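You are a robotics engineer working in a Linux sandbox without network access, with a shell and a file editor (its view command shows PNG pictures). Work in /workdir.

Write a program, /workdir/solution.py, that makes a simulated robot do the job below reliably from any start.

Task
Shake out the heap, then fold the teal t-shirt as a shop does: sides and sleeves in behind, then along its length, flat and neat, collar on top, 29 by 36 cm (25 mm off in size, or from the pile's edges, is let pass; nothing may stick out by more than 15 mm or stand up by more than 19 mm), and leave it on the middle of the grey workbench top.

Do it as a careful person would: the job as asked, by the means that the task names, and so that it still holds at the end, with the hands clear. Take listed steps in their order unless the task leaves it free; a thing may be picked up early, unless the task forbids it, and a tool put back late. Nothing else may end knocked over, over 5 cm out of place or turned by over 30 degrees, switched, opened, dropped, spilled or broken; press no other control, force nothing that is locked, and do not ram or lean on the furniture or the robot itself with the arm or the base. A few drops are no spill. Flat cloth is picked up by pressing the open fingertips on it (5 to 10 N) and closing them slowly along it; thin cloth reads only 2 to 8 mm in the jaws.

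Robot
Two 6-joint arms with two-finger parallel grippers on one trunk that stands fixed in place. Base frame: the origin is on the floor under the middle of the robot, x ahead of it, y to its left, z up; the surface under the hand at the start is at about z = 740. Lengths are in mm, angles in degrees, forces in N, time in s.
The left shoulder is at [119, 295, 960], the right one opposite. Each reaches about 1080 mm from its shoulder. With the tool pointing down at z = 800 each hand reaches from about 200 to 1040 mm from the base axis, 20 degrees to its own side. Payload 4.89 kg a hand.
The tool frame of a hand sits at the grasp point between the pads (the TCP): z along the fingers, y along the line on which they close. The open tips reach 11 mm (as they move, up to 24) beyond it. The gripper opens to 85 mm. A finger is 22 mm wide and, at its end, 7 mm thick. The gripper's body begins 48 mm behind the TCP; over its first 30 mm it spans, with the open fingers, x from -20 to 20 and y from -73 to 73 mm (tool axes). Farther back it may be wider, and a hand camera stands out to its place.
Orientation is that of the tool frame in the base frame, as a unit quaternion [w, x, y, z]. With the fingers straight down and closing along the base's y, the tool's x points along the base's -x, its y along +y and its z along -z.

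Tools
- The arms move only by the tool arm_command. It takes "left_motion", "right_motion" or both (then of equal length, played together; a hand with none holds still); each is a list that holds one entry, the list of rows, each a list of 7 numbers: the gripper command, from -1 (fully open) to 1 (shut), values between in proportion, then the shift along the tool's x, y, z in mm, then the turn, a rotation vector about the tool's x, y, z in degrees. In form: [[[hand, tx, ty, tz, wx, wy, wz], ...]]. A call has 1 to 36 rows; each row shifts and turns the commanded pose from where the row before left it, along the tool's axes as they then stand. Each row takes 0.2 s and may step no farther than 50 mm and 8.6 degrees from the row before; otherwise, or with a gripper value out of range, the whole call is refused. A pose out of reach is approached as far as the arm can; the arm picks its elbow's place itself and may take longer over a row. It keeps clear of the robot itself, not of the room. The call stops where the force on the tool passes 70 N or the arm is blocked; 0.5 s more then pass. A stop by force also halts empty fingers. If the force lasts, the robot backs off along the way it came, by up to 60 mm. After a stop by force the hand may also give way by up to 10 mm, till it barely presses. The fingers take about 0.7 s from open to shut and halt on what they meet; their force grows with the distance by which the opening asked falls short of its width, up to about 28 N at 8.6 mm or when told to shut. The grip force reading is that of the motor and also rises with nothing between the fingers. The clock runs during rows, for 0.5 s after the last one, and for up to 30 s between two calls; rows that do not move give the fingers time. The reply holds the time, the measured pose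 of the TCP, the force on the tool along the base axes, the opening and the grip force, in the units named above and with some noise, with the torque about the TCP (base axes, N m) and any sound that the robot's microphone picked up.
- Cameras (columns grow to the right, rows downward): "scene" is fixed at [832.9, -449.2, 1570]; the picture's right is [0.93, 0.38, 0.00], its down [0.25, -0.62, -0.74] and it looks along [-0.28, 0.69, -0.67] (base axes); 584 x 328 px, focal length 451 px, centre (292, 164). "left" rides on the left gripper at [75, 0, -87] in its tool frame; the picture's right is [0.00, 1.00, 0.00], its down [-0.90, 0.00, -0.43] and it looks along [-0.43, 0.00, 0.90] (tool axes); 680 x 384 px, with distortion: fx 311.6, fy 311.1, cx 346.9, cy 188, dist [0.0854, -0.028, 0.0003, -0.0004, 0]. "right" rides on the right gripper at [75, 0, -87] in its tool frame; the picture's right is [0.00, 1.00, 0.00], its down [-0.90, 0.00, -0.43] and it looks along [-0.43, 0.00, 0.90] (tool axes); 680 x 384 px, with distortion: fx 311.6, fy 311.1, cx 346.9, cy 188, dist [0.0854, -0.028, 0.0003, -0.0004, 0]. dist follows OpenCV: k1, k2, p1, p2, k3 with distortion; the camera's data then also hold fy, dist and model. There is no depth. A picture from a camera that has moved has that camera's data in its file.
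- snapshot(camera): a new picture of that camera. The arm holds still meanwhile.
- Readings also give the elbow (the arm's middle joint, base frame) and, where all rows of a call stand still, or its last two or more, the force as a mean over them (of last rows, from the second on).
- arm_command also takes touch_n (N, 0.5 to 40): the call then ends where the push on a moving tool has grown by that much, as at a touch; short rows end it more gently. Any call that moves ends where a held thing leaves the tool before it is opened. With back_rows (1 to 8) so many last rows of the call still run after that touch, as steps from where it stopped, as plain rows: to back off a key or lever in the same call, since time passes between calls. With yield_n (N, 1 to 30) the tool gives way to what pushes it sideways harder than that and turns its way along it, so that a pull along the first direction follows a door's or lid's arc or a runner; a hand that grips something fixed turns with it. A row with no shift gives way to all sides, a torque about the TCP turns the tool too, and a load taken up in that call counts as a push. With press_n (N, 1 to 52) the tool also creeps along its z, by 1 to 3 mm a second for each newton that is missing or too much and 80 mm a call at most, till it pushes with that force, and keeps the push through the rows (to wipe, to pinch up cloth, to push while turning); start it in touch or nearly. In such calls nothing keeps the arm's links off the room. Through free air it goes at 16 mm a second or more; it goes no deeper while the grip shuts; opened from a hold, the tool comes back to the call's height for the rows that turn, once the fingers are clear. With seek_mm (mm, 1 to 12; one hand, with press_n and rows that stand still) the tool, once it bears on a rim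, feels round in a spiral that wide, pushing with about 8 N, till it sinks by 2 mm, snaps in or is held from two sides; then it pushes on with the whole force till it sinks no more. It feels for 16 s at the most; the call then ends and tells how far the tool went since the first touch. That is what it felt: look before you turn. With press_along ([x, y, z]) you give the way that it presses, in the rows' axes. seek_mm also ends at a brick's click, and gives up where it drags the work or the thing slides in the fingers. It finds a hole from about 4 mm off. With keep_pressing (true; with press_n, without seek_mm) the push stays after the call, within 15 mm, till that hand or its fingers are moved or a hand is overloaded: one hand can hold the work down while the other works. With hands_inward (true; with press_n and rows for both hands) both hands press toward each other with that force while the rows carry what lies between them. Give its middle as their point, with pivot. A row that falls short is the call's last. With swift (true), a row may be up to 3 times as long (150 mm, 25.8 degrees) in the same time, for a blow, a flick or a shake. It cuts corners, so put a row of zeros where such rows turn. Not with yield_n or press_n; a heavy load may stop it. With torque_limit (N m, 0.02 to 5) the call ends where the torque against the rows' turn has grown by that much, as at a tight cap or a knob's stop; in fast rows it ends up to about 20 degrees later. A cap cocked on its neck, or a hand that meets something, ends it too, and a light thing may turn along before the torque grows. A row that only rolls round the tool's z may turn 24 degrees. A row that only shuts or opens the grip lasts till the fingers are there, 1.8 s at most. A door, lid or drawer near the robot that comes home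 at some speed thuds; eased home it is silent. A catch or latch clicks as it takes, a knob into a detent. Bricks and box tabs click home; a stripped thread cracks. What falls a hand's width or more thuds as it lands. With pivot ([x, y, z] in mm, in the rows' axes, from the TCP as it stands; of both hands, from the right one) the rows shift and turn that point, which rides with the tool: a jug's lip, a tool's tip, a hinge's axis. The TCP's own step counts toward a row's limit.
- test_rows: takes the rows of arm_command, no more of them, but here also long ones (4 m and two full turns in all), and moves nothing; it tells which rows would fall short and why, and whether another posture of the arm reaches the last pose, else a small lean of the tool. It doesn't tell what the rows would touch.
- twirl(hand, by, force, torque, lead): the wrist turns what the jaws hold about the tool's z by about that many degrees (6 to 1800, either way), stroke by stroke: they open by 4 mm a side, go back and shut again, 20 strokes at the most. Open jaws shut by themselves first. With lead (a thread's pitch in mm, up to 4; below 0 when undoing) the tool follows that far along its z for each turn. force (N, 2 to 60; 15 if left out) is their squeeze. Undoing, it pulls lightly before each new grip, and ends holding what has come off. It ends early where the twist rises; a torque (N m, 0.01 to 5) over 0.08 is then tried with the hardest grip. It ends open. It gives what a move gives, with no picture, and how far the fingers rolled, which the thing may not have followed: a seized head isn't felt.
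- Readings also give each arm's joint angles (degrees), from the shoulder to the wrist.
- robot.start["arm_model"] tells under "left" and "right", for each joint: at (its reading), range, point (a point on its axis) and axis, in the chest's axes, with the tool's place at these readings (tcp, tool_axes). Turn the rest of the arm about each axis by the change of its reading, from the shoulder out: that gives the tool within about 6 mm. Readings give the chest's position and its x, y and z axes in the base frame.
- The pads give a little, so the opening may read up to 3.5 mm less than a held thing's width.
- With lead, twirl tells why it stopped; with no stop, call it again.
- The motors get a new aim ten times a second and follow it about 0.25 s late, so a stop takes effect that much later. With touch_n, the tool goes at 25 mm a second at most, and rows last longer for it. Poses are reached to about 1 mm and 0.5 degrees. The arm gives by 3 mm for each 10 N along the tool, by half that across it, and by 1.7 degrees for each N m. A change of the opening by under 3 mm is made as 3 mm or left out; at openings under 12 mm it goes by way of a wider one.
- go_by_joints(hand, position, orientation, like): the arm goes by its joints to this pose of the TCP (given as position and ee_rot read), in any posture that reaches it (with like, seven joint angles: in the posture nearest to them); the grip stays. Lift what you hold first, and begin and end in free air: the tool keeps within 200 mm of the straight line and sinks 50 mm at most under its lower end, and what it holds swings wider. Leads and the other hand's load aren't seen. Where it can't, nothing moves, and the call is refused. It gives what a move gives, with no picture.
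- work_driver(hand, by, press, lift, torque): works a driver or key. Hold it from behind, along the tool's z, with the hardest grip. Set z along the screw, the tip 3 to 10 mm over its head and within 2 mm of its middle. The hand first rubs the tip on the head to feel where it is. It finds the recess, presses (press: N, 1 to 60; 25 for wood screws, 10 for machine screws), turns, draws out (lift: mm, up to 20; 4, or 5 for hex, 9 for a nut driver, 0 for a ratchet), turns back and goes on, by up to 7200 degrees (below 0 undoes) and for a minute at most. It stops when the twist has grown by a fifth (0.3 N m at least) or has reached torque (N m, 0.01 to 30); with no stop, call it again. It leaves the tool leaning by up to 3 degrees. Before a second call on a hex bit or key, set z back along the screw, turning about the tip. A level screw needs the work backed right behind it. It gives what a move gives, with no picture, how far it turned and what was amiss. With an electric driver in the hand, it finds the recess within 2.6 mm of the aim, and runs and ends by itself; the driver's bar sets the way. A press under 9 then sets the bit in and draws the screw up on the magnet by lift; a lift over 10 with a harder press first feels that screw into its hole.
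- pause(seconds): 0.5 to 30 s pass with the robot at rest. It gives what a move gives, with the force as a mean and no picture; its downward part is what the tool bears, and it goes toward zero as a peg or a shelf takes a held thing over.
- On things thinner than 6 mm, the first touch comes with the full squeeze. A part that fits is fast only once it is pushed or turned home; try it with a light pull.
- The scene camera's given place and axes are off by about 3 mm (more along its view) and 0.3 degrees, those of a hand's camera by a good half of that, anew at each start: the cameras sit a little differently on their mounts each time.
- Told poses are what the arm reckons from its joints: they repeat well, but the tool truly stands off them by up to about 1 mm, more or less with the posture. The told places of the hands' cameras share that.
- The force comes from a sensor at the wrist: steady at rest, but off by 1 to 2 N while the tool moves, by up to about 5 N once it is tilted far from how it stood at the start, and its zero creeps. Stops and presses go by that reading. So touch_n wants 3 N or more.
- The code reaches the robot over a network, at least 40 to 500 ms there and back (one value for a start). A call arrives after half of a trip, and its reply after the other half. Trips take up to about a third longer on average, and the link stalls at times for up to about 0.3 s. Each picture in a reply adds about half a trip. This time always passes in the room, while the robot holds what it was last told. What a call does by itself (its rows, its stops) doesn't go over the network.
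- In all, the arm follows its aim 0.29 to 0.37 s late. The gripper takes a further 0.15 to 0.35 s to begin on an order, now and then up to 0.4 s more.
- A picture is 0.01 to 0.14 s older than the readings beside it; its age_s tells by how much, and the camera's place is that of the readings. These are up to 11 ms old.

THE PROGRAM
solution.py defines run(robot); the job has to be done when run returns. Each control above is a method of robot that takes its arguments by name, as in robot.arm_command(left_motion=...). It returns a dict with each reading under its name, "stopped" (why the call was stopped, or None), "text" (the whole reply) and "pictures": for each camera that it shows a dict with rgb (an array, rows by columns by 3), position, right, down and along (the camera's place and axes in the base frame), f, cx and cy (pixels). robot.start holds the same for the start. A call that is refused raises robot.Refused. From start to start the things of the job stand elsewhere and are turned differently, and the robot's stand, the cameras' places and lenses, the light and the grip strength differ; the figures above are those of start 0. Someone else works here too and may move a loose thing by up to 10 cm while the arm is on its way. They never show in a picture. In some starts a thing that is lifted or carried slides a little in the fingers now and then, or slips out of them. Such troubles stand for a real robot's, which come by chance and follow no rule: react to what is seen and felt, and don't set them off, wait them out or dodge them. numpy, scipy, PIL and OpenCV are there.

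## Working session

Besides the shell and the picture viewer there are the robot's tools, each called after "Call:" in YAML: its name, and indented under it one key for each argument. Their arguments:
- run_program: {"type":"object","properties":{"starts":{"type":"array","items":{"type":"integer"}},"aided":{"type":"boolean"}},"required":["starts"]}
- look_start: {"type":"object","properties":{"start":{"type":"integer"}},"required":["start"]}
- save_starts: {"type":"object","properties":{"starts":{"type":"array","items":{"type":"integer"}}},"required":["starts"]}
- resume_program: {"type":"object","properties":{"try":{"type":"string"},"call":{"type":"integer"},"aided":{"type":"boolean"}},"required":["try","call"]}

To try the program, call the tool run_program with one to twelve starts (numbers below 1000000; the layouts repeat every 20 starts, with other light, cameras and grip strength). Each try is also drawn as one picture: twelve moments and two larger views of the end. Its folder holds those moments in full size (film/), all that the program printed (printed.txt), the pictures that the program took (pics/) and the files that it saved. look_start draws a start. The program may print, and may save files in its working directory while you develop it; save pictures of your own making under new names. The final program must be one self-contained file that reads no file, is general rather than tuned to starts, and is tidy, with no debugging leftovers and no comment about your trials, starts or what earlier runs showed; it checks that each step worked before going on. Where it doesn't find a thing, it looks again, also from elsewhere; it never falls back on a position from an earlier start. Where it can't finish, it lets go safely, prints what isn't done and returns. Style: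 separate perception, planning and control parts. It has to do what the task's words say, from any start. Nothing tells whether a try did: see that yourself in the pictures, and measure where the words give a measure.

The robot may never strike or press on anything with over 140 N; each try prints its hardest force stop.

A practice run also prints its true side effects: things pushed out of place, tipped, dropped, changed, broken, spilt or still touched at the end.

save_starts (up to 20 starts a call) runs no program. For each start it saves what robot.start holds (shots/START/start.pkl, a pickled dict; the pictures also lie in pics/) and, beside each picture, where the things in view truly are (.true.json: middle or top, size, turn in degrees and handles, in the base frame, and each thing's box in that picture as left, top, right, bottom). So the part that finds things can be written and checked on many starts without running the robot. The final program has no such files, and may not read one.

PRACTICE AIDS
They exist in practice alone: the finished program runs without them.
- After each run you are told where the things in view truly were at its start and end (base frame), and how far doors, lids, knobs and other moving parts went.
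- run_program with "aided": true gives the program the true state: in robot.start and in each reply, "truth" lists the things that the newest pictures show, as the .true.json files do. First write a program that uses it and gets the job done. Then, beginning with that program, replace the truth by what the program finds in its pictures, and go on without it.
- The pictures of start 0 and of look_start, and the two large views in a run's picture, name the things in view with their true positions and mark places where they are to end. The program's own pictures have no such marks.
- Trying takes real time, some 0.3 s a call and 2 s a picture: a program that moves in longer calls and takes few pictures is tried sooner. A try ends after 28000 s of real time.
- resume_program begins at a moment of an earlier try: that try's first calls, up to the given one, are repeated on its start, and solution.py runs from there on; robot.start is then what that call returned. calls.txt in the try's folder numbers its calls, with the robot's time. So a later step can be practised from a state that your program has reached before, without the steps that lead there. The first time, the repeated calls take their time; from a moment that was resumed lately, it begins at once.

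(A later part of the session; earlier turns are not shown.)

```bash
cd /workdir/runs; cut -c1-260 007_start0/log.txt
```

```text
  #1 [   3 +2] t=3.1 (+3.1, 10 rows) {'swift': True} L [476, 526, 1286] F[0.4, 0.5, -0.1] w85.3 g0 R [475, 38, 1286] F[0.7, 0.2, -0.2] w85.3 g0 
  #2 snap left oc [[494, 319, 742], [525, 300, 741], [495, 237, 770], [496, 250, 744]] neck [650, 255, 819] open 0.12 top 881
  #3 snap right oc [[494, 319, 742], [525, 300, 741], [495, 237, 770], [496, 250, 744]] neck [650, 255, 819] open 0.12 top 881
  #4 snap scene oc [[494, 319, 742], [525, 300, 741], [495, 237, 770], [496, 250, 744]] neck [650, 255, 819] open 0.12 top 881
bench [ 247. 1049. -344.  867.] 42.5
ROUND 0
pinch scheme 1 {'left': [519.0, 360.0, 762.0, -0.0, 0.0, 124.0]}
  #5 [  24 +14] t=7.5 (+4.4, 6 rows) {'swift': True} L [518, 359, 768] F[0.4, 0.7, 2.1] w45.1 g0 R [450, -208, 1150] F[0.4, 0.7, -0.3] w85.3 g0 
  #6 [  54 +30] t=8.8 (+1.3, 2 rows) {'press_n': 7} L [518, 359, 767] F[0.3, 0.1, 3.9] w45.6 g0 
  #7 [ 246 +192] t=16.2 (+7.4, 8 rows) {'press_n': 7} L [518, 360, 768] F[-0.2, 0.4, 6.6] w6.1 g15 
  #8 [ 388 +142] t=21.7 (+5.5, 18 rows) {'swift': True} L [503, 229, 1637] F[0.6, 0.5, -1.7] w4.8 g28 R [428, -104, 1165] F[1.2, 0.3, -0.4] w85.3 g0 
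  #9 snap right oc [[484, 232, 1592], [577, 260, 1226], [591, 206, 997], [473, 245, 1282]] neck [499, 155, 1141] open 0.07 top 1653
hang length 640.415362169698 z 996.8846378303019
  #10 [ 488 +93] t=26.4 (+4.7, 12 rows) {'swift': True} L [504, 752, 961] F[-0.1, 0.0, -0.3] w4.4 g28 R [452, 178, 1047] F[-0.1, 0.4, -0.5] w85.3 g0 
  #11 snap right oc [[463, 745, 908], [580, 552, 742], [578, 219, 741], [494, 568, 741]] neck [474, 292, 742] open 0.24 top 984
pinch scheme 0 {'right': [570.0, 215.0, 762.0, -0.0, 0.0, 113.0]}
  #12 [ 544 +47] t=28.6 (+2.2, 4 rows) {'swift': True} R [571, 214, 768] F[-0.2, 0.0, 0.8] w45.1 g0 
  #13 [ 577 +33] t=29.9 (+1.3, 2 rows) {'press_n': 7} R [572, 215, 766] F[0.1, -0.2, 5.9] w45.6 g1 
  #14 [ 671 +93] t=33.8 (+3.9, 6 rows) {'press_n': 7} R [572, 215, 769] F[-0.7, -0.5, 4.9] w8.0 g20 
  #15 [ 750 +80] t=37.2 (+3.4, 8 rows) {'swift': True} L [482, 606, 1419] F[0.2, -0.3, -0.2] w4.4 g28 R [478, 60, 1418] F[0.3, 1.3, -0.7] w7.6 g19 
  #16 [ 830 +80] t=41.3 (+4.1, 16 rows) {'touch_n': 4.5} L [482, 676, 1419] F[0.1, -3.7, -0.1] w4.4 g28 R [477, -10, 1418] F[0.3, 3.9, -0.4] w7.6 g19 stopped in row 16 (left hand): the force on the tool changed by as much as was asked; the commanded pose now l
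taut 680.4
  #17 [ 973 +143] t=46.9 (+5.6, 21 rows) {'swift': True} L [359, 798, 786] F[0.1, -3.5, 0.8] w4.8 g28 R [359, 112, 785] F[0.0, 3.7, 0.3] w6.7 g17 
  #18 [1047 +74] t=52.0 (+5.1, 8 rows)  L [360, 800, 916] F[0.5, 0.5, 0.0] w85.3 g0 R [360, 113, 915] F[0.3, 0.2, -0.2] w85.3 g0 
  #19 [1050 +4] t=54.2 (+2.2, 5 rows) {'swift': True} L [463, 633, 1286] F[0.0, 0.2, 0.3] w85.3 g0 R [466, 224, 1286] F[0.2, 0.1, -0.3] w85.3 g0 
  #20 snap left oc [[305, 780, 742], [640, 518, 746], [374, 115, 751], [585, 666, 742]] neck [504, 297, 742] open 0.41 top 788
  #21 snap right oc [[305, 780, 742], [640, 518, 746], [374, 115, 751], [585, 666, 742]] neck [504, 297, 742] open 0.41 top 788
  #22 snap scene oc [[305, 780, 742], [640, 518, 746], [374, 115, 751], [585, 666, 742]] neck [504, 297, 742] open 0.41 top 788
LOOK share 0.46 score 384 rival 308 angle 239 print 0 hem 0.3/0.6 side 0.8/0.0 cuff 0.0/0.0 shoulder 0.1/0.0 neck 0.0/0.0
ROUND 1
TIPS
pinch scheme 1 {'left': [614.0, 521.0, 762.0, 0.0, 0.0, 3.0], 'right': [362.0, 111.0, 762.0, -0.0, 0.0, 96.0]}
  #23 [1069 +14] t=59.4 (+5.2, 12 rows) {'swift': True} L [614, 523, 765] F[0.1, 0.2, 0.8] w45.1 g0 R [361, 112, 765] F[0.4, 0.2, 0.0] w45.1 g0 
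  #24 [1089 +20] t=60.7 (+1.3, 2 rows) {'press_n': 7} L [614, 523, 764] F[-1.5, -0.2, 7.7] w45.6 g1 R [361, 111, 762] F[-0.2, -0.2, 4.2] w45.1 g0 
  #25 [1242 +153] t=68.0 (+7.3, 8 rows) {'press_n': 7} L [614, 523, 767] F[0.4, 0.0, 6.7] w3.1 g6 R [361, 112, 764] F[-0.3, -0.6, 8.0] w6.3 g22 
  #26 [1311 +69] t=71.3 (+3.3, 7 rows) {'swift': True} L [481, 554, 1417] F[0.7, 0.0, 0.2] w2.7 g6 R [482, 110, 1417] F[0.0, 0.6, -0.9] w6.1 g21 
  #27 [1374 +63] t=74.8 (+3.5, 16 rows) {'touch_n': 4.5} L [481, 609, 1417] F[0.7, -3.3, 0.5] w3.1 g6 R [482, 56, 1416] F[0.5, 4.2, 0.1] w6.1 g21 stopped in row 13 (left hand): the force on the tool changed by as much as was asked; the commanded pose now lies 
taut 548.8
  #28 [1497 +123] t=80.4 (+5.6, 21 rows) {'swift': True} L [358, 731, 786] F[0.0, -3.1, 0.4] w2.7 g5 R [358, 176, 786] F[0.6, 3.5, 0.2] w6.1 g21 
  #29 [1551 +54] t=85.0 (+4.6, 8 rows)  L [360, 732, 916] F[0.6, 0.4, 0.0] w84.8 g0 R [361, 176, 914] F[-0.1, 0.3, -0.1] w85.3 g0 
  #30 [1555 +4] t=88.0 (+3.0, 9 rows) {'swift': True} L [466, 633, 1285] F[0.5, 0.6, 0.4] w84.8 g0 R [466, 224, 1286] F[0.2, 0.3, 0.1] w85.3 g0 
  #31 snap left oc [[762, 747, 742], [359, 727, 752], [340, 180, 766], [705, 307, 741]] neck [570, 140, 742] open 0.79 top 793
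  #32 snap right oc [[762, 747, 742], [359, 727, 752], [340, 180, 766], [705, 307, 741]] neck [570, 140, 742] open 0.79 top 793
  #33 snap scene oc [[762, 747, 742], [359, 727, 752], [340, 180, 766], [705, 307, 741]] neck [570, 140, 742] open 0.79 top 793
LOOK share 0.92 score 970 rival 725 angle 266 print 2375 hem 1.0/0.4 side 1.0/0.5 cuff 0.0/0.0 shoulder 0.2/0.2 neck 0.2/0.5
ROUND 2
HOLD False False [-145.  594.] [-145.   19.] face up True over 64 19 498
pinch scheme 0 {'right': [662.0, 162.0, 762.0, 0.0, 0.0, 86.0], 'left': [699.0, 736.0, 762.0, 0.0, 0.0, 86.0]}
  #34 [1570 +9] t=92.0 (+4.0, 7 rows) {'swift': True} L [698, 737, 766] F[0.4, 0.1, 0.5] w44.7 g0 R [661, 161, 766] F[0.8, 0.4, 0.3] w45.1 g0 
  #35 [1586 +16] t=93.3 (+1.3, 2 rows) {'press_n': 7} L [699, 737, 763] F[-0.6, -1.0, 7.0] w45.6 g1 R [661, 161, 764] F[-0.8, -0.9, 8.3] w45.6 g2 
  #36 [1672 +86] t=100.3 (+7.0, 6 rows) {'press_n': 7} L [699, 737, 766] F[1.2, 0.3, 4.9] w3.1 g7 R [661, 162, 767] F[-0.5, 0.5, 5.3] w4.0 g28 
  #37 [1715 +43] t=103.6 (+3.3, 7 rows) {'swift': True} L [400, 665, 1296] F[0.7, -0.1, 0.2] w3.1 g7 R [401, 138, 1295] F[0.4, 0.7, -0.7] w4.0 g28 
  #38 [1766 +51] t=107.7 (+4.1, 16 rows) {'touch_n': 4.5} L [400, 744, 1296] F[0.4, -3.3, 0.1] w3.1 g7 R [401, 58, 1295] F[0.5, 4.4, -0.4] w4.0 g28 
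  #39 [1795 +29] t=109.5 (+1.8, 16 rows) {'touch_n': 4.5} L [400, 756, 1296] F[0.2, -5.6, -0.1] w3.1 g8 R [401, 46, 1295] F[0.5, 6.6, -0.8] w4.0 g28 stopped in row 5 (right hand): the force on the tool changed by as much as was asked; the commanded pose now li
taut 704.8
  #40 [1885 +90] t=115.0 (+5.5, 19 rows) {'swift': True} L [800, 815, 775] F[0.2, -5.0, 0.0] w3.1 g7 R [798, 108, 776] F[0.1, 5.4, 0.3] w4.0 g27 
  #41 [1921 +36] t=120.1 (+5.1, 8 rows)  L [799, 818, 908] F[0.3, 0.6, -0.5] w85.3 g0 R [798, 107, 906] F[0.2, 0.4, 0.0] w84.8 g0 
  #42 [1923 +2] t=122.3 (+2.2, 5 rows) {'swift': True} L [464, 634, 1284] F[0.1, 0.1, 0.2] w85.3 g0 R [466, 224, 1287] F[0.2, 0.7, 0.1] w84.8 g0 
  #43 snap left oc [[816, 817, 742], [447, 735, 754], [381, 212, 753], [624, 324, 745]] neck [750, 135, 742] open 0.73 top 764
  #44 snap right oc [[816, 817, 742], [447, 735, 754], [381, 212, 753], [624, 324, 745]] neck [750, 135, 742] open 0.73 top 764
  #45 snap scene oc [[816, 817, 742], [447, 735, 754], [381, 212, 753], [624, 324, 745]] neck [750, 135, 742] open 0.73 top 764
LOOK share 0.85 score 1056 rival 652 angle 278 print 4306 hem 0.1/1.0 side 0.0/1.0 cuff 0.0/0.9 shoulder 0.1/1.0 neck 0.8/1.0
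ROUND 3
HOLD False True [145. 609.] [145.  19.] face up True over 49 19 498
pinch scheme 1 {'right': [593.0, 146.0, 762.0, -0.0, 0.0, 98.0], 'left': [515.0, 731.0, 762.0, -0.0, 0.0, 98.0]}
  #46 [1936 +8] t=126.4 (+4.1, 7 rows) {'swift': True} L [515, 732, 766] F[-0.3, 0.3, 0.4] w45.1 g0 R [592, 147, 765] F[0.4, 0.2, 1.0] w44.7 g0 
  #47 [1949 +12] t=127.7 (+1.3, 2 rows) {'press_n': 7} L [516, 732, 764] F[-0.9, -0.9, 6.9] w45.6 g0 R [592, 146, 764] F[0.3, -0.6, 7.7] w45.1 g1 
  #48 [2049 +100] t=135.2 (+7.5, 8 rows) {'press_n': 7} L [516, 733, 766] F[-1.2, 1.5, 6.6] w5.2 g5 R [592, 147, 766] F[1.1, 0.3, 5.5] w4.4 g9 
  #49 [2096 +47] t=138.4 (+3.2, 7 rows) {'swift': True} L [398, 686, 1294] F[0.2, 0.1, -0.4] w4.8 g4 R [404, 102, 1295] F[0.4, 0.6, -0.6] w4.4 g8 
  #50 [2127 +31] t=141.1 (+2.7, 16 rows) {'touch_n': 4.5} L [398, 720, 1294] F[0.3, -3.3, 0.0] w4.8 g4 R [403, 69, 1294] F[0.8, 4.4, -0.8] w4.4 g8 stopped in row 9 (left hand): the force on the tool changed by as much as was asked; the commanded pose now lies 
taut 645.5999999999999
  #51 [2203 +77] t=146.3 (+5.2, 18 rows) {'swift': True} L [796, 739, 775] F[-0.4, -1.3, 0.5] w4.8 g4 R [797, 98, 778] F[-0.7, 2.3, -0.4] w4.4 g9 
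  #52 [2236 +33] t=150.3 (+4.0, 8 rows)  L [796, 739, 904] F[0.5, 0.6, -0.3] w84.8 g0 R [795, 97, 906] F[0.3, 0.4, 0.0] w84.8 g0 
  #53 [2239 +3] t=153.1 (+2.8, 5 rows) {'swift': True} L [467, 634, 1287] F[0.5, 0.5, 0.1] w84.8 g0 R [464, 225, 1283] F[0.3, -0.2, 0.2] w84.8 g0 
  #54 snap left oc [[440, 741, 754], [752, 721, 759], [622, 192, 751], [323, 221, 748]] neck [668, 75, 742] open 0.76 top 761
  #55 snap right oc [[440, 741, 754], [752, 721, 759], [622, 192, 751], [323, 221, 748]] neck [668, 75, 742] open 0.76 top 761
  #56 snap scene oc [[440, 741, 754], [752, 721, 759], [622, 192, 751], [323, 221, 748]] neck [668, 75, 742] open 0.76 top 761
LOOK share 0.89 score 1187 rival 788 angle 269 print 0 hem 0.7/1.0 side 0.0/1.0 cuff 0.0/1.0 shoulder 0.0/1.0 neck 0.2/0.2
ROUND 4
far edge [6.0, 6.0, 7.0, 8.0, 9.0, 10.0, 8.0, 9.0, 10.0] fold at 137.0
pinch scheme 0 {'right': [347.0, 271.0, 762.0, 0.0, 0.0, 89.0], 'left': [456.0, 717.0, 762.0, 0.0, 0.0, 89.0]}
  #57 [2260 +17] t=157.9 (+4.8, 7 rows) {'swift': True} L [457, 717, 766] F[0.5, 0.8, 0.2] w40.3 g0 R [346, 271, 768] F[0.0, 0.6, -0.2] w39.7 g0 
  #58 [2276 +16] t=159.3 (+1.4, 2 rows) {'press_n': 7} L [458, 717, 764] F[0.2, -0.7, 7.2] w40.7 g0 R [346, 271, 765] F[-0.2, -1.0, 6.5] w39.9 g0 
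  #59 [2379 +102] t=166.4 (+7.1, 6 rows) {'press_n': 7} L [458, 718, 766] F[0.6, 1.7, 4.3] w4.4 g6 R [346, 272, 767] F[0.9, -0.5, 6.2] w3.6 g9 
  #60 [2421 +42] t=170.1 (+3.7, 14 rows)  L [597, 714, 770] F[0.8, 0.5, 1.8] w4.4 g6 R [690, 266, 776] F[-0.7, 0.8, 1.9] w3.6 g9 
  #61 [2446 +25] t=173.7 (+3.6, 8 rows)  L [597, 714, 899] F[0.1, 0.7, -0.4] w85.3 g0 R [691, 266, 905] F[0.2, 0.2, 0.2] w85.3 g0 
  #62 [2448 +2] t=176.5 (+2.8, 5 rows) {'swift': True} L [466, 633, 1286] F[0.6, 0.3, 0.0] w85.3 g0 R [465, 224, 1284] F[0.2, 0.3, -0.4] w85.3 g0 
  #63 snap left oc [[593, 735, 763], [734, 725, 759], [612, 198, 747], [670, 232, 769]] neck [659, 82, 742] open 0.54 top 773
  #64 snap right oc [[593, 735, 763], [734, 725, 759], [612, 198, 747], [670, 232, 769]] neck [659, 82, 742] open 0.54 top 773
  #65 snap scene oc [[593, 735, 763], [734, 725, 759], [612, 198, 747], [670, 232, 769]] neck [659, 82, 742] open 0.54 top 773
LOOK share 0.62 score 574 rival 564 angle 270 print 0 hem 0.2/1.0 side 0.0/1.0 cuff 0.0/0.0 shoulder 0.0/0.2 neck 0.0/0.4
edges {-1: [-18.0, -16.0, -13.0, -8.0, -6.0, -4.0, -3.0, -4.0, -2.0, 2.0], 1: [7.0, 0.0, 4.0, -1.0, 0.0, -4.0, -6.0, -10.0, -11.0, -10.0]}
pinch scheme 1 {'right': [553.0, 125.0, 761.0, 0.0, -0.0, -2.0], 'left': [769.0, 119.0, 761.0, 0.0, -0.0, -2.0]}
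  #66 [2464 +13] t=182.3 (+5.8, 12 rows) {'swift': True} L [771, 118, 768] F[0.4, 0.5, 0.1] w48.3 g0 R [554, 124, 766] F[0.5, 0.0, 1.0] w48.3 g0 
  #67 [2476 +11] t=183.6 (+1.3, 2 rows) {'press_n': 7} L [771, 118, 765] F[0.0, 0.6, 6.0] w48.7 g1 R [554, 125, 765] F[0.1, 0.0, 5.6] w48.7 g1 
  #68 [2561 +85] t=190.9 (+7.3, 8 rows) {'press_n': 7} L [771, 118, 768] F[1.0, 2.0, 7.5] w4.0 g28 R [554, 124, 769] F[2.1, 1.1, 6.3] w6.3 g9 
LENGTH high True D 394.2161336886867
  at 604 70 {'right': [553.0, 135.0, 810.0, 0.0, 0.0, -1.0], 'left': [769.0, 129.0, 810.0, 0.0, -0.0, -1.0]} clear 26
  at 614 130 {'right': [553.0, 125.0, 870.0, 0.0, 0.0, -1.0], 'left': [769.0, 119.0, 870.0, 0.0, -0.0, -1.0]} clear 27
  at 833 290 {'right': [547.0, -95.0, 1030.0, 0.0, 0.0, -1.0], 'left': [763.0, -100.0, 1030.0, 6.0, -5.0, -1.0]} clear 24
  #69 [2596 +35] t=194.2 (+3.3, 11 rows)  L [762, -101, 1026] F[0.1, 1.0, -0.9] w3.6 g28 R [548, -96, 1027] F[0.0, 0.7, -0.7] w3.1 g28 
  #70 snap scene oc [[605, 364, 762], [749, 356, 759], [607, -80, 929], [618, -24, 867]] neck [654, -118, 984] open 0.41 top 1026
  #71 snap left oc [[605, 364, 762], [749, 356, 759], [607, -78, 929], [604, -41, 860]] neck [654, -118, 984] open 0.41 top 1026
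  #72 snap right oc [[605, 364, 762], [749, 356, 759], [607, -78, 929], [604, -41, 860]] neck [654, -118, 984] open 0.41 top 1026
hem seen 374.8090364411921 truth 364.86351038094017
  at 655 290 {'right': [552.0, 83.0, 1030.0, 0.0, 0.0, -1.0], 'left': [768.0, 77.0, 1030.0, 0.0, -0.0, -1.0]} clear 29
  #73 [2624 +16] t=197.3 (+3.1, 4 rows)  L [768, 78, 1030] F[-0.5, 0.4, -0.3] w3.6 g28 R [552, 85, 1030] F[-0.2, 0.5, -0.4] w3.1 g28 
  #74 snap scene oc [[605, 364, 762], [749, 356, 759], [727, 107, 864], [521, 105, 845]] neck [658, 62, 988] open 0.29 top 1029
  at 447 130 {'right': [558.0, 291.0, 870.0, 2.0, -7.0, -1.0], 'left': [774.0, 285.0, 870.0, -0.0, -10.0, -1.0]} clear 33
  at 357 62 {'right': [560.0, 381.0, 802.0, 14.0, 4.0, -1.0], 'left': [776.0, 375.0, 802.0, -1.0, -20.0, -1.0]} clear 79
  at 337 46 {'right': [561.0, 401.0, 786.0, 18.0, 6.0, -1.0], 'left': [777.0, 395.0, 786.0, -1.0, -25.0, -1.0]} clear 86
  #75 [2662 +33] t=201.0 (+3.7, 11 rows)  L [779, 396, 788] F[-0.2, 0.6, -0.3] w3.6 g28 R [561, 400, 786] F[0.7, -1.0, 1.1] w3.6 g28 
  #76 snap scene oc [[609, 402, 749], [748, 385, 749], [748, 295, 749], [545, 294, 752]] neck [672, 375, 781] open 0.25 top 815
  #77 [2694 +28] t=205.3 (+4.3, 12 rows)  L [780, 396, 897] F[0.5, 0.7, -0.2] w85.3 g0 R [561, 399, 901] F[0.1, 0.7, 0.3] w85.3 g0  left hand out of reach, approached as far as the arm can: row 11 (row 11: the arm would meet the other arm; short by 7.0 mm and 
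  #78 [2697 +3] t=206.5 (+1.2, 10 rows) {'swift': True} L [776, 399, 902] F[0.0, 0.2, -0.4] w85.3 g0 R [556, 390, 922] F[0.2, 0.5, 0.8] w85.3 g0  left hand out of reach, approached as far as the arm can: row 1 (row 1: the arm would meet the other arm; short by
  #79 snap left oc [[609, 400, 753], [748, 384, 749], [748, 295, 749], [545, 293, 752]] neck [681, 384, 770] open 0.26 top 797
  #80 snap right oc [[609, 400, 753], [748, 384, 749], [748, 295, 749], [545, 293, 752]] neck [681, 384, 770] open 0.26 top 797
  #81 snap scene oc [[609, 400, 753], [748, 384, 749], [748, 295, 749], [545, 293, 752]] neck [681, 384, 770] open 0.26 top 797
LOOK share 0.30 score 565 rival 562 angle 176 print 925 hem 1.0/0.4 side 0.8/0.0 cuff 0.0/0.0 shoulder 0.0/0.0 neck 0.0/0.0
```

View /workdir/runs/007_start0/film.png

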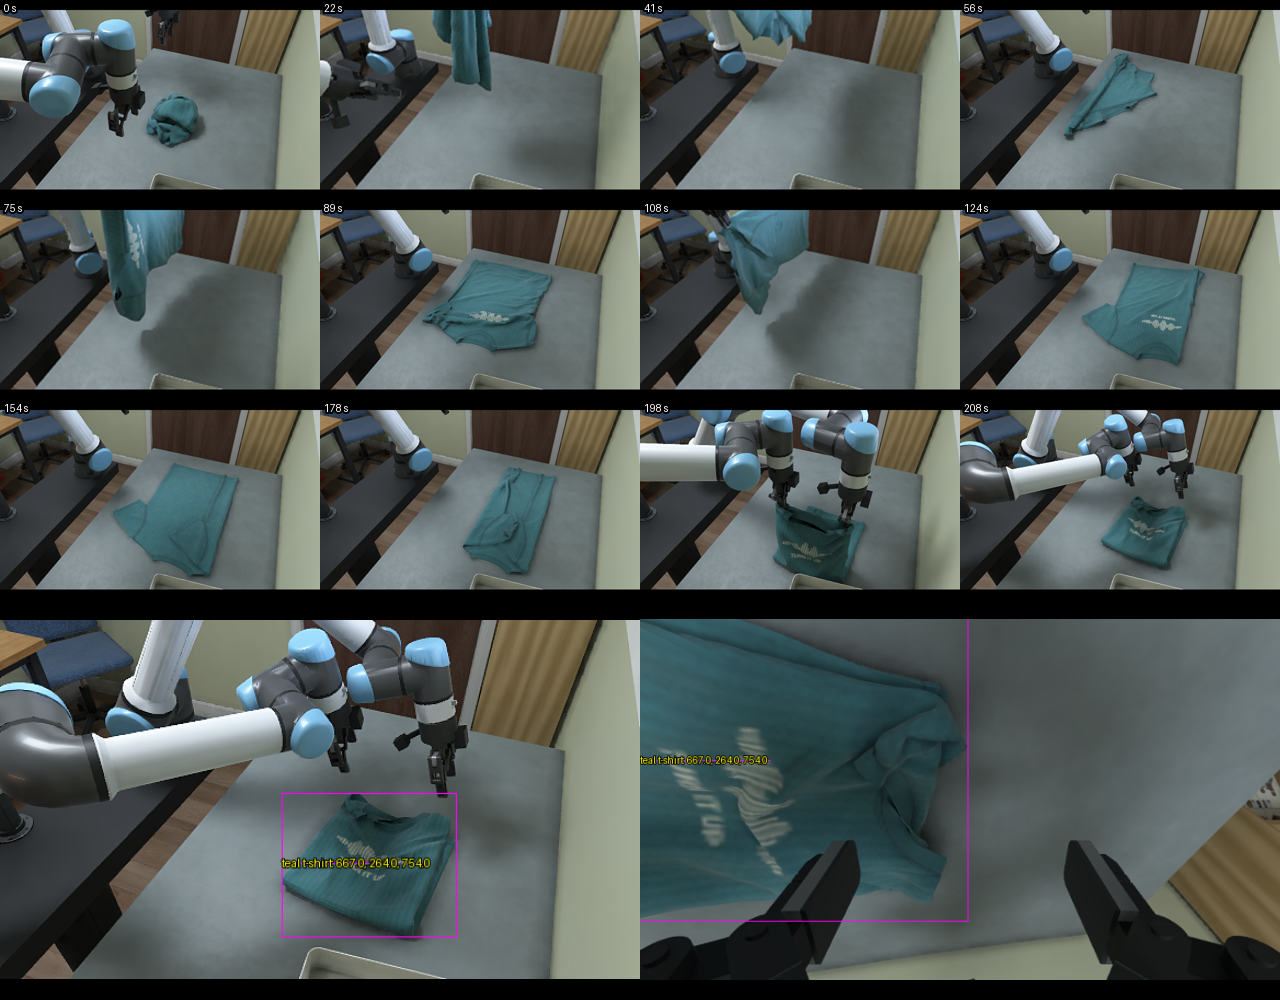

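```bash
cd /workdir/dev; python fitshow.py /tmp/a.png 4 0.85 '007_start0:*' '007_start1:*' | cut -c1-200; grep -hE "^(ROUND|HOLD|TIPS|SLIP|taut|hang|LOOK)" ../runs/007_start1/log.txt | cut -c1-200
```

```text
007_0 s002 area 0.12 score 294 angle 354 rival [(294, 264)] print 0 hem 0.7/0.0 side 0.6/0.0 cuff 0.0/0.0 shoulder 0.0/0.0 neck 0.0/0.0 t 0.1
007_0 s020 area 0.42 score 384 angle 239 rival [(309, 55)] print 0 hem 0.3/0.6 side 0.8/0.0 cuff 0.0/0.0 shoulder 0.1/0.0 neck 0.0/0.0 t 0.1
007_0 s031 area 0.83 score 970 angle 266 rival [(724, 75)] print 2400 hem 1.0/0.4 side 1.0/0.5 cuff 0.0/0.0 shoulder 0.2/0.2 neck 0.2/0.5 t 0.1
007_0 s043 area 0.77 score 1057 angle 278 rival [(652, 69)] print 4306 hem 0.1/1.0 side 0.0/1.0 cuff 0.0/0.9 shoulder 0.1/1.0 neck 0.8/1.0 t 0.1
007_0 s054 area 0.81 score 1187 angle 269 rival [(789, 61)] print 0 hem 0.7/1.0 side 0.0/1.0 cuff 0.0/1.0 shoulder 0.0/1.0 neck 0.2/0.2 t 0.1
007_0 s063 area 0.56 score 574 angle 270 rival [(563, 88)] print 0 hem 0.2/1.0 side 0.0/1.0 cuff 0.0/0.0 shoulder 0.0/0.2 neck 0.0/0.4 t 0.1
007_0 s070 area 0.53 score 605 angle 292 rival [(465, 108)] print 0 hem 0.7/0.7 side 0.0/0.6 cuff 0.0/0.0 shoulder 0.1/0.0 neck 1.0/0.8 t 0.2
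007_0 s079 area 0.27 score 566 angle 176 rival [(562, 86)] print 925 hem 1.0/0.4 side 0.8/0.0 cuff 0.0/0.0 shoulder 0.0/0.0 neck 0.0/0.0 t 0.1
007_1 s002 area 0.12 score 283 angle 218 rival [(256, 6)] print 0 hem 0.0/0.0 side 0.0/0.1 cuff 0.0/0.8 shoulder 0.0/0.6 neck 0.0/0.0 t 0.1
007_1 s019 area 0.76 score 1064 angle 181 rival [(458, 93)] print 4550 hem 1.0/1.0 side 1.0/1.0 cuff 0.4/0.2 shoulder 0.0/0.0 neck 0.0/0.0 t 0.1
007_1 s030 area 0.84 score 1054 angle 262 rival [(186, 94)] print 2131 hem 1.0/0.2 side 0.7/0.8 cuff 0.0/0.9 shoulder 0.1/0.5 neck 0.0/0.0 t 0.1
007_1 s041 area 0.82 score 781 angle 257 rival [(537, 117)] print 0 hem 0.0/0.0 side 0.5/0.6 cuff 0.0/0.8 shoulder 0.4/0.5 neck 1.0/0.7 t 0.1
007_1 s052 area 0.80 score 1202 angle 179 rival [(277, 25)] print 0 hem 1.0/0.9 side 1.0/0.9 cuff 0.6/0.6 shoulder 0.2/0.1 neck 0.0/0.0 t 0.1
007_1 s063 area 0.88 score 1214 angle 255 rival [(446, 108)] print 0 hem 0.7/0.0 side 0.4/0.7 cuff 0.8/0.7 shoulder 1.0/0.6 neck 1.0/0.1 t 0.1
007_1 s074 area 0.86 score 1365 angle 277 rival [(771, 69)] print 0 hem 1.0/1.0 side 0.3/1.0 cuff 0.0/1.0 shoulder 0.0/1.0 neck 0.8/1.0 t 0.1
007_1 s085 area 0.81 score 1027 angle 272 rival [(663, 65)] print 400 hem 0.0/0.1 side 0.0/1.0 cuff 0.0/1.0 shoulder 0.2/1.0 neck 1.0/1.0 t 0.1
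007_1 s096 area 0.87 score 1014 angle 274 rival [(523, 66)] print 0 hem 0.1/0.0 side 0.0/1.0 cuff 0.0/1.0 shoulder 0.3/1.0 neck 1.0/1.0 t 0.1
007_1 s107 area 0.87 score 1194 angle 276 rival [(552, 68)] print 1381 hem 0.9/0.7 side 0.0/1.0 cuff 0.0/0.9 shoulder 0.2/1.0 neck 0.8/0.8 t 0.1
ROUND 0
hang length 679.9824869776173 z 958.2175130223827
taut 640.5
LOOK share 0.84 score 1066 rival 458 angle 181 print 4550 hem 1.0/1.0 side 1.0/1.0 cuff 0.4/0.2 shoulder 0.0/0.0 neck 0.0/0.0
ROUND 1
HOLD False False [-322.  463.] [-210.   23.] face up True over 127 131 662
taut 487.09999999999997
LOOK share 0.93 score 1050 rival 184 angle 262 print 2131 hem 1.0/0.2 side 0.7/0.8 cuff 0.0/0.9 shoulder 0.1/0.5 neck 0.0/0.0
ROUND 2
HOLD False False [329. 498.] [180.  73.] face up True over 68 203 643
taut 528.9
LOOK share 0.90 score 779 rival 532 angle 257 print 0 hem 0.0/0.0 side 0.5/0.6 cuff 0.0/0.8 shoulder 0.4/0.5 neck 1.0/0.7
ROUND 3
TIPS
taut 657.0
LOOK share 0.88 score 1200 rival 276 angle 179 print 0 hem 0.9/0.9 side 1.0/0.9 cuff 0.6/0.6 shoulder 0.2/0.1 neck 0.0/0.0
ROUND 4
HOLD False False [-328.  492.] [-202.   29.] face up False over 94 141 657
taut 527.8000000000001
LOOK share 0.97 score 1197 rival 432 angle 255 print 0 hem 0.7/0.0 side 0.4/0.7 cuff 0.8/0.7 shoulder 1.0/0.6 neck 1.0/0.1
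ROUND 5
HOLD False False [-145.  601.] [-163.   24.] face up False over 64 26 501
taut 637.8000000000001
LOOK share 0.95 score 1369 rival 773 angle 277 print 0 hem 1.0/1.0 side 0.3/1.0 cuff 0.0/1.0 shoulder 0.0/1.0 neck 0.8/1.0
ROUND 6
HOLD False True [145. 598.] [145.  20.] face up False over 60 20 498
taut 636.9
LOOK share 0.89 score 1031 rival 664 angle 272 print 400 hem 0.0/0.1 side 0.0/1.0 cuff 0.0/1.0 shoulder 0.2/1.0 neck 1.0/1.0
ROUND 7
HOLD False False [145. 605.] [200.  11.] face up True over 73 14 506
taut 633.9000000000001
LOOK share 0.95 score 1013 rival 522 angle 274 print 0 hem 0.1/0.0 side 0.0/1.0 cuff 0.0/1.0 shoulder 0.3/1.0 neck 1.0/1.0
ROUND 8
HOLD False False [145. 606.] [207.   0.] face up False over 74 2 507
taut 642.4
LOOK share 0.95 score 1195 rival 546 angle 276 print 1381 hem 0.8/0.7 side 0.0/1.0 cuff 0.0/0.9 shoulder 0.2/1.0 neck 0.8/0.8
```

View /tmp/a.png

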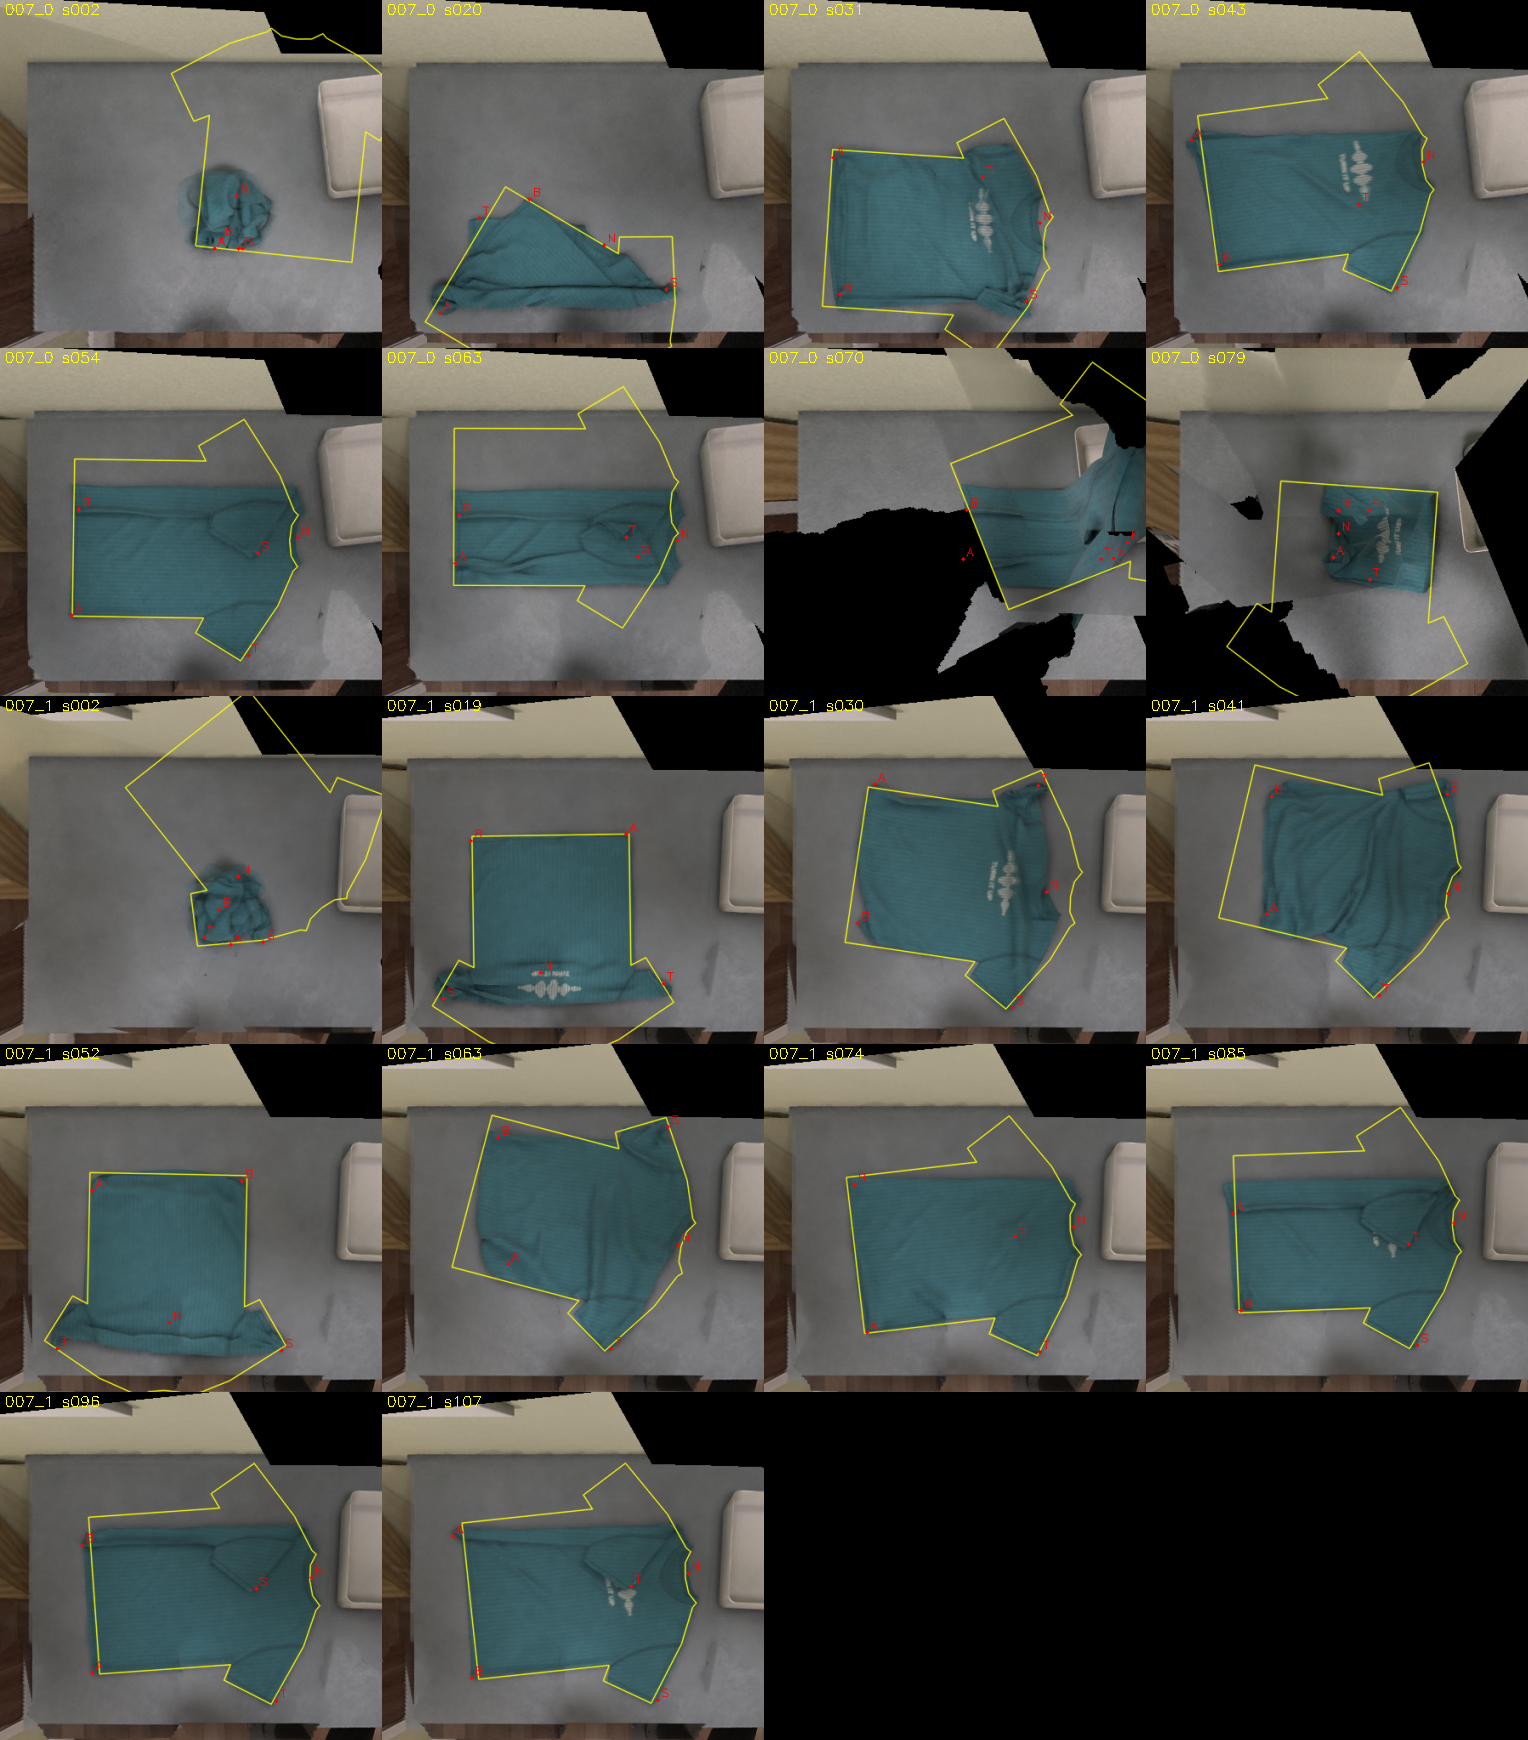

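```bash
cd /workdir/dev; python fitshow.py /tmp/a.png 5 0.75 '007_start2:*' '007_start3:*' >/dev/null; for k in 2 3; do echo == $k; grep -hE "^(ROUND|HOLD|TIPS|SLIP|taut|hang|LOOK)" ../runs/007_start$k/log.txt | cut -c1-200; done
```

```text
== 2
ROUND 0
hang length 757.0294873274412 z 880.1705126725589
taut 740.0999999999999
LOOK share 0.69 score 1033 rival 244 angle 46 print 0 hem 0.0/0.0 side 0.0/0.9 cuff 0.0/1.0 shoulder 0.7/1.0 neck 1.0/1.0
ROUND 1
HOLD True False [145. 599.] [235.  35.] face up False over 93 33 508
LOOK share 0.30 score 431 rival 414 angle 167 print 0 hem 0.0/0.2 side 0.0/0.6 cuff 0.0/0.6 shoulder 0.0/0.4 neck 0.0/0.0
taut 529.8
LOOK share 0.79 score 607 rival 515 angle 267 print 1831 hem 0.3/0.7 side 0.0/0.8 cuff 0.0/1.0 shoulder 0.0/0.4 neck 0.0/0.0
ROUND 2
TIPS
taut 522.9000000000001
LOOK share 0.82 score 642 rival 538 angle 166 print 0 hem 0.0/0.0 side 0.8/0.6 cuff 0.0/0.0 shoulder 0.6/0.2 neck 0.5/0.8
ROUND 3
TIPS
taut 506.19999999999993
LOOK share 0.92 score 1037 rival 578 angle 80 print 0 hem 1.0/1.0 side 1.0/0.9 cuff 0.0/0.1 shoulder 0.0/0.0 neck 0.0/0.0
ROUND 4
HOLD True False [209. 505.] [207.  30.] face up False over 153 32 562
LOOK share 0.44 score 541 rival 527 angle 195 print 1981 hem 0.0/0.3 side 0.0/0.8 cuff 0.0/0.3 shoulder 0.0/0.6 neck 0.0/0.0
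taut 535.1
LOOK share 0.84 score 945 rival 601 angle 264 print 1962 hem 0.6/0.6 side 0.0/0.9 cuff 0.0/1.0 shoulder 0.0/1.0 neck 0.0/0.5
ROUND 5
HOLD False False [145. 594.] [186.  54.] face up True over 81 57 504
SLIPPED ['left']
LOOK share 0.58 score 550 rival 512 angle 267 print 1150 hem 0.3/0.9 side 0.0/0.9 cuff 0.0/0.0 shoulder 0.0/0.0 neck 0.0/0.0
ROUND 6
TIPS
taut 623.6
LOOK share 0.75 score 649 rival 611 angle 260 print 3756 hem 0.8/0.8 side 0.7/0.0 cuff 0.6/0.0 shoulder 0.0/0.0 neck 0.0/0.4
ROUND 7
TIPS
taut 425.29999999999995
LOOK share 0.86 score 1072 rival 731 angle 168 print 5569 hem 1.0/0.9 side 1.0/0.6 cuff 0.7/0.0 shoulder 0.1/0.0 neck 0.0/0.0
ROUND 8
HOLD False False [114. 553.] [198.  42.] face up True over 134 46 470
SLIPPED ['right', 'left']
LOOK share 0.86 score 1065 rival 732 angle 168 print 5731 hem 0.9/0.9 side 1.0/0.6 cuff 0.7/0.0 shoulder 0.1/0.0 neck 0.0/0.0
== 3
ROUND 0
hang length 608.8714075967489 z 1028.8285924032512
taut 613.1
LOOK share 0.47 score 673 rival 601 angle 86 print 0 hem 0.0/0.6 side 0.0/0.7 cuff 0.0/0.8 shoulder 0.0/0.9 neck 0.0/0.3
ROUND 1
TIPS
taut 646.5
LOOK share 0.80 score 866 rival 583 angle 54 print 5300 hem 0.0/0.1 side 0.0/0.2 cuff 0.0/1.0 shoulder 0.9/1.0 neck 0.9/1.0
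ROUND 2
TIPS
taut 608.3
LOOK share 0.81 score 861 rival 528 angle 57 print 0 hem 0.0/0.0 side 0.0/0.4 cuff 0.0/0.9 shoulder 0.9/1.0 neck 0.5/0.8
ROUND 3
TIPS
SLIPPED ['left', 'right']
LOOK share 0.81 score 861 rival 534 angle 57 print 0 hem 0.0/0.0 side 0.0/0.4 cuff 0.0/0.9 shoulder 0.9/1.0 neck 0.5/0.8
ROUND 4
TIPS
SLIPPED ['left', 'right']
LOOK share 0.81 score 860 rival 529 angle 57 print 0 hem 0.0/0.0 side 0.0/0.3 cuff 0.0/0.9 shoulder 0.9/1.0 neck 0.5/0.8
ROUND 5
TIPS
SLIPPED ['left', 'right']
LOOK share 0.81 score 863 rival 535 angle 57 print 0 hem 0.0/0.0 side 0.0/0.4 cuff 0.0/0.9 shoulder 0.9/1.0 neck 0.5/0.8
ROUND 6
TIPS
SLIPPED ['left', 'right']
LOOK share 0.81 score 862 rival 527 angle 57 print 0 hem 0.0/0.0 side 0.0/0.3 cuff 0.0/0.9 shoulder 0.9/1.0 neck 0.5/0.8
ROUND 7
TIPS
SLIPPED ['left', 'right']
LOOK share 0.81 score 864 rival 527 angle 57 print 0 hem 0.0/0.0 side 0.0/0.4 cuff 0.0/0.9 shoulder 0.9/1.0 neck 0.5/0.8
ROUND 8
TIPS
SLIPPED ['left', 'right']
LOOK share 0.81 score 862 rival 530 angle 57 print 0 hem 0.0/0.0 side 0.0/0.4 cuff 0.0/0.9 shoulder 0.9/1.0 neck 0.5/0.8
```

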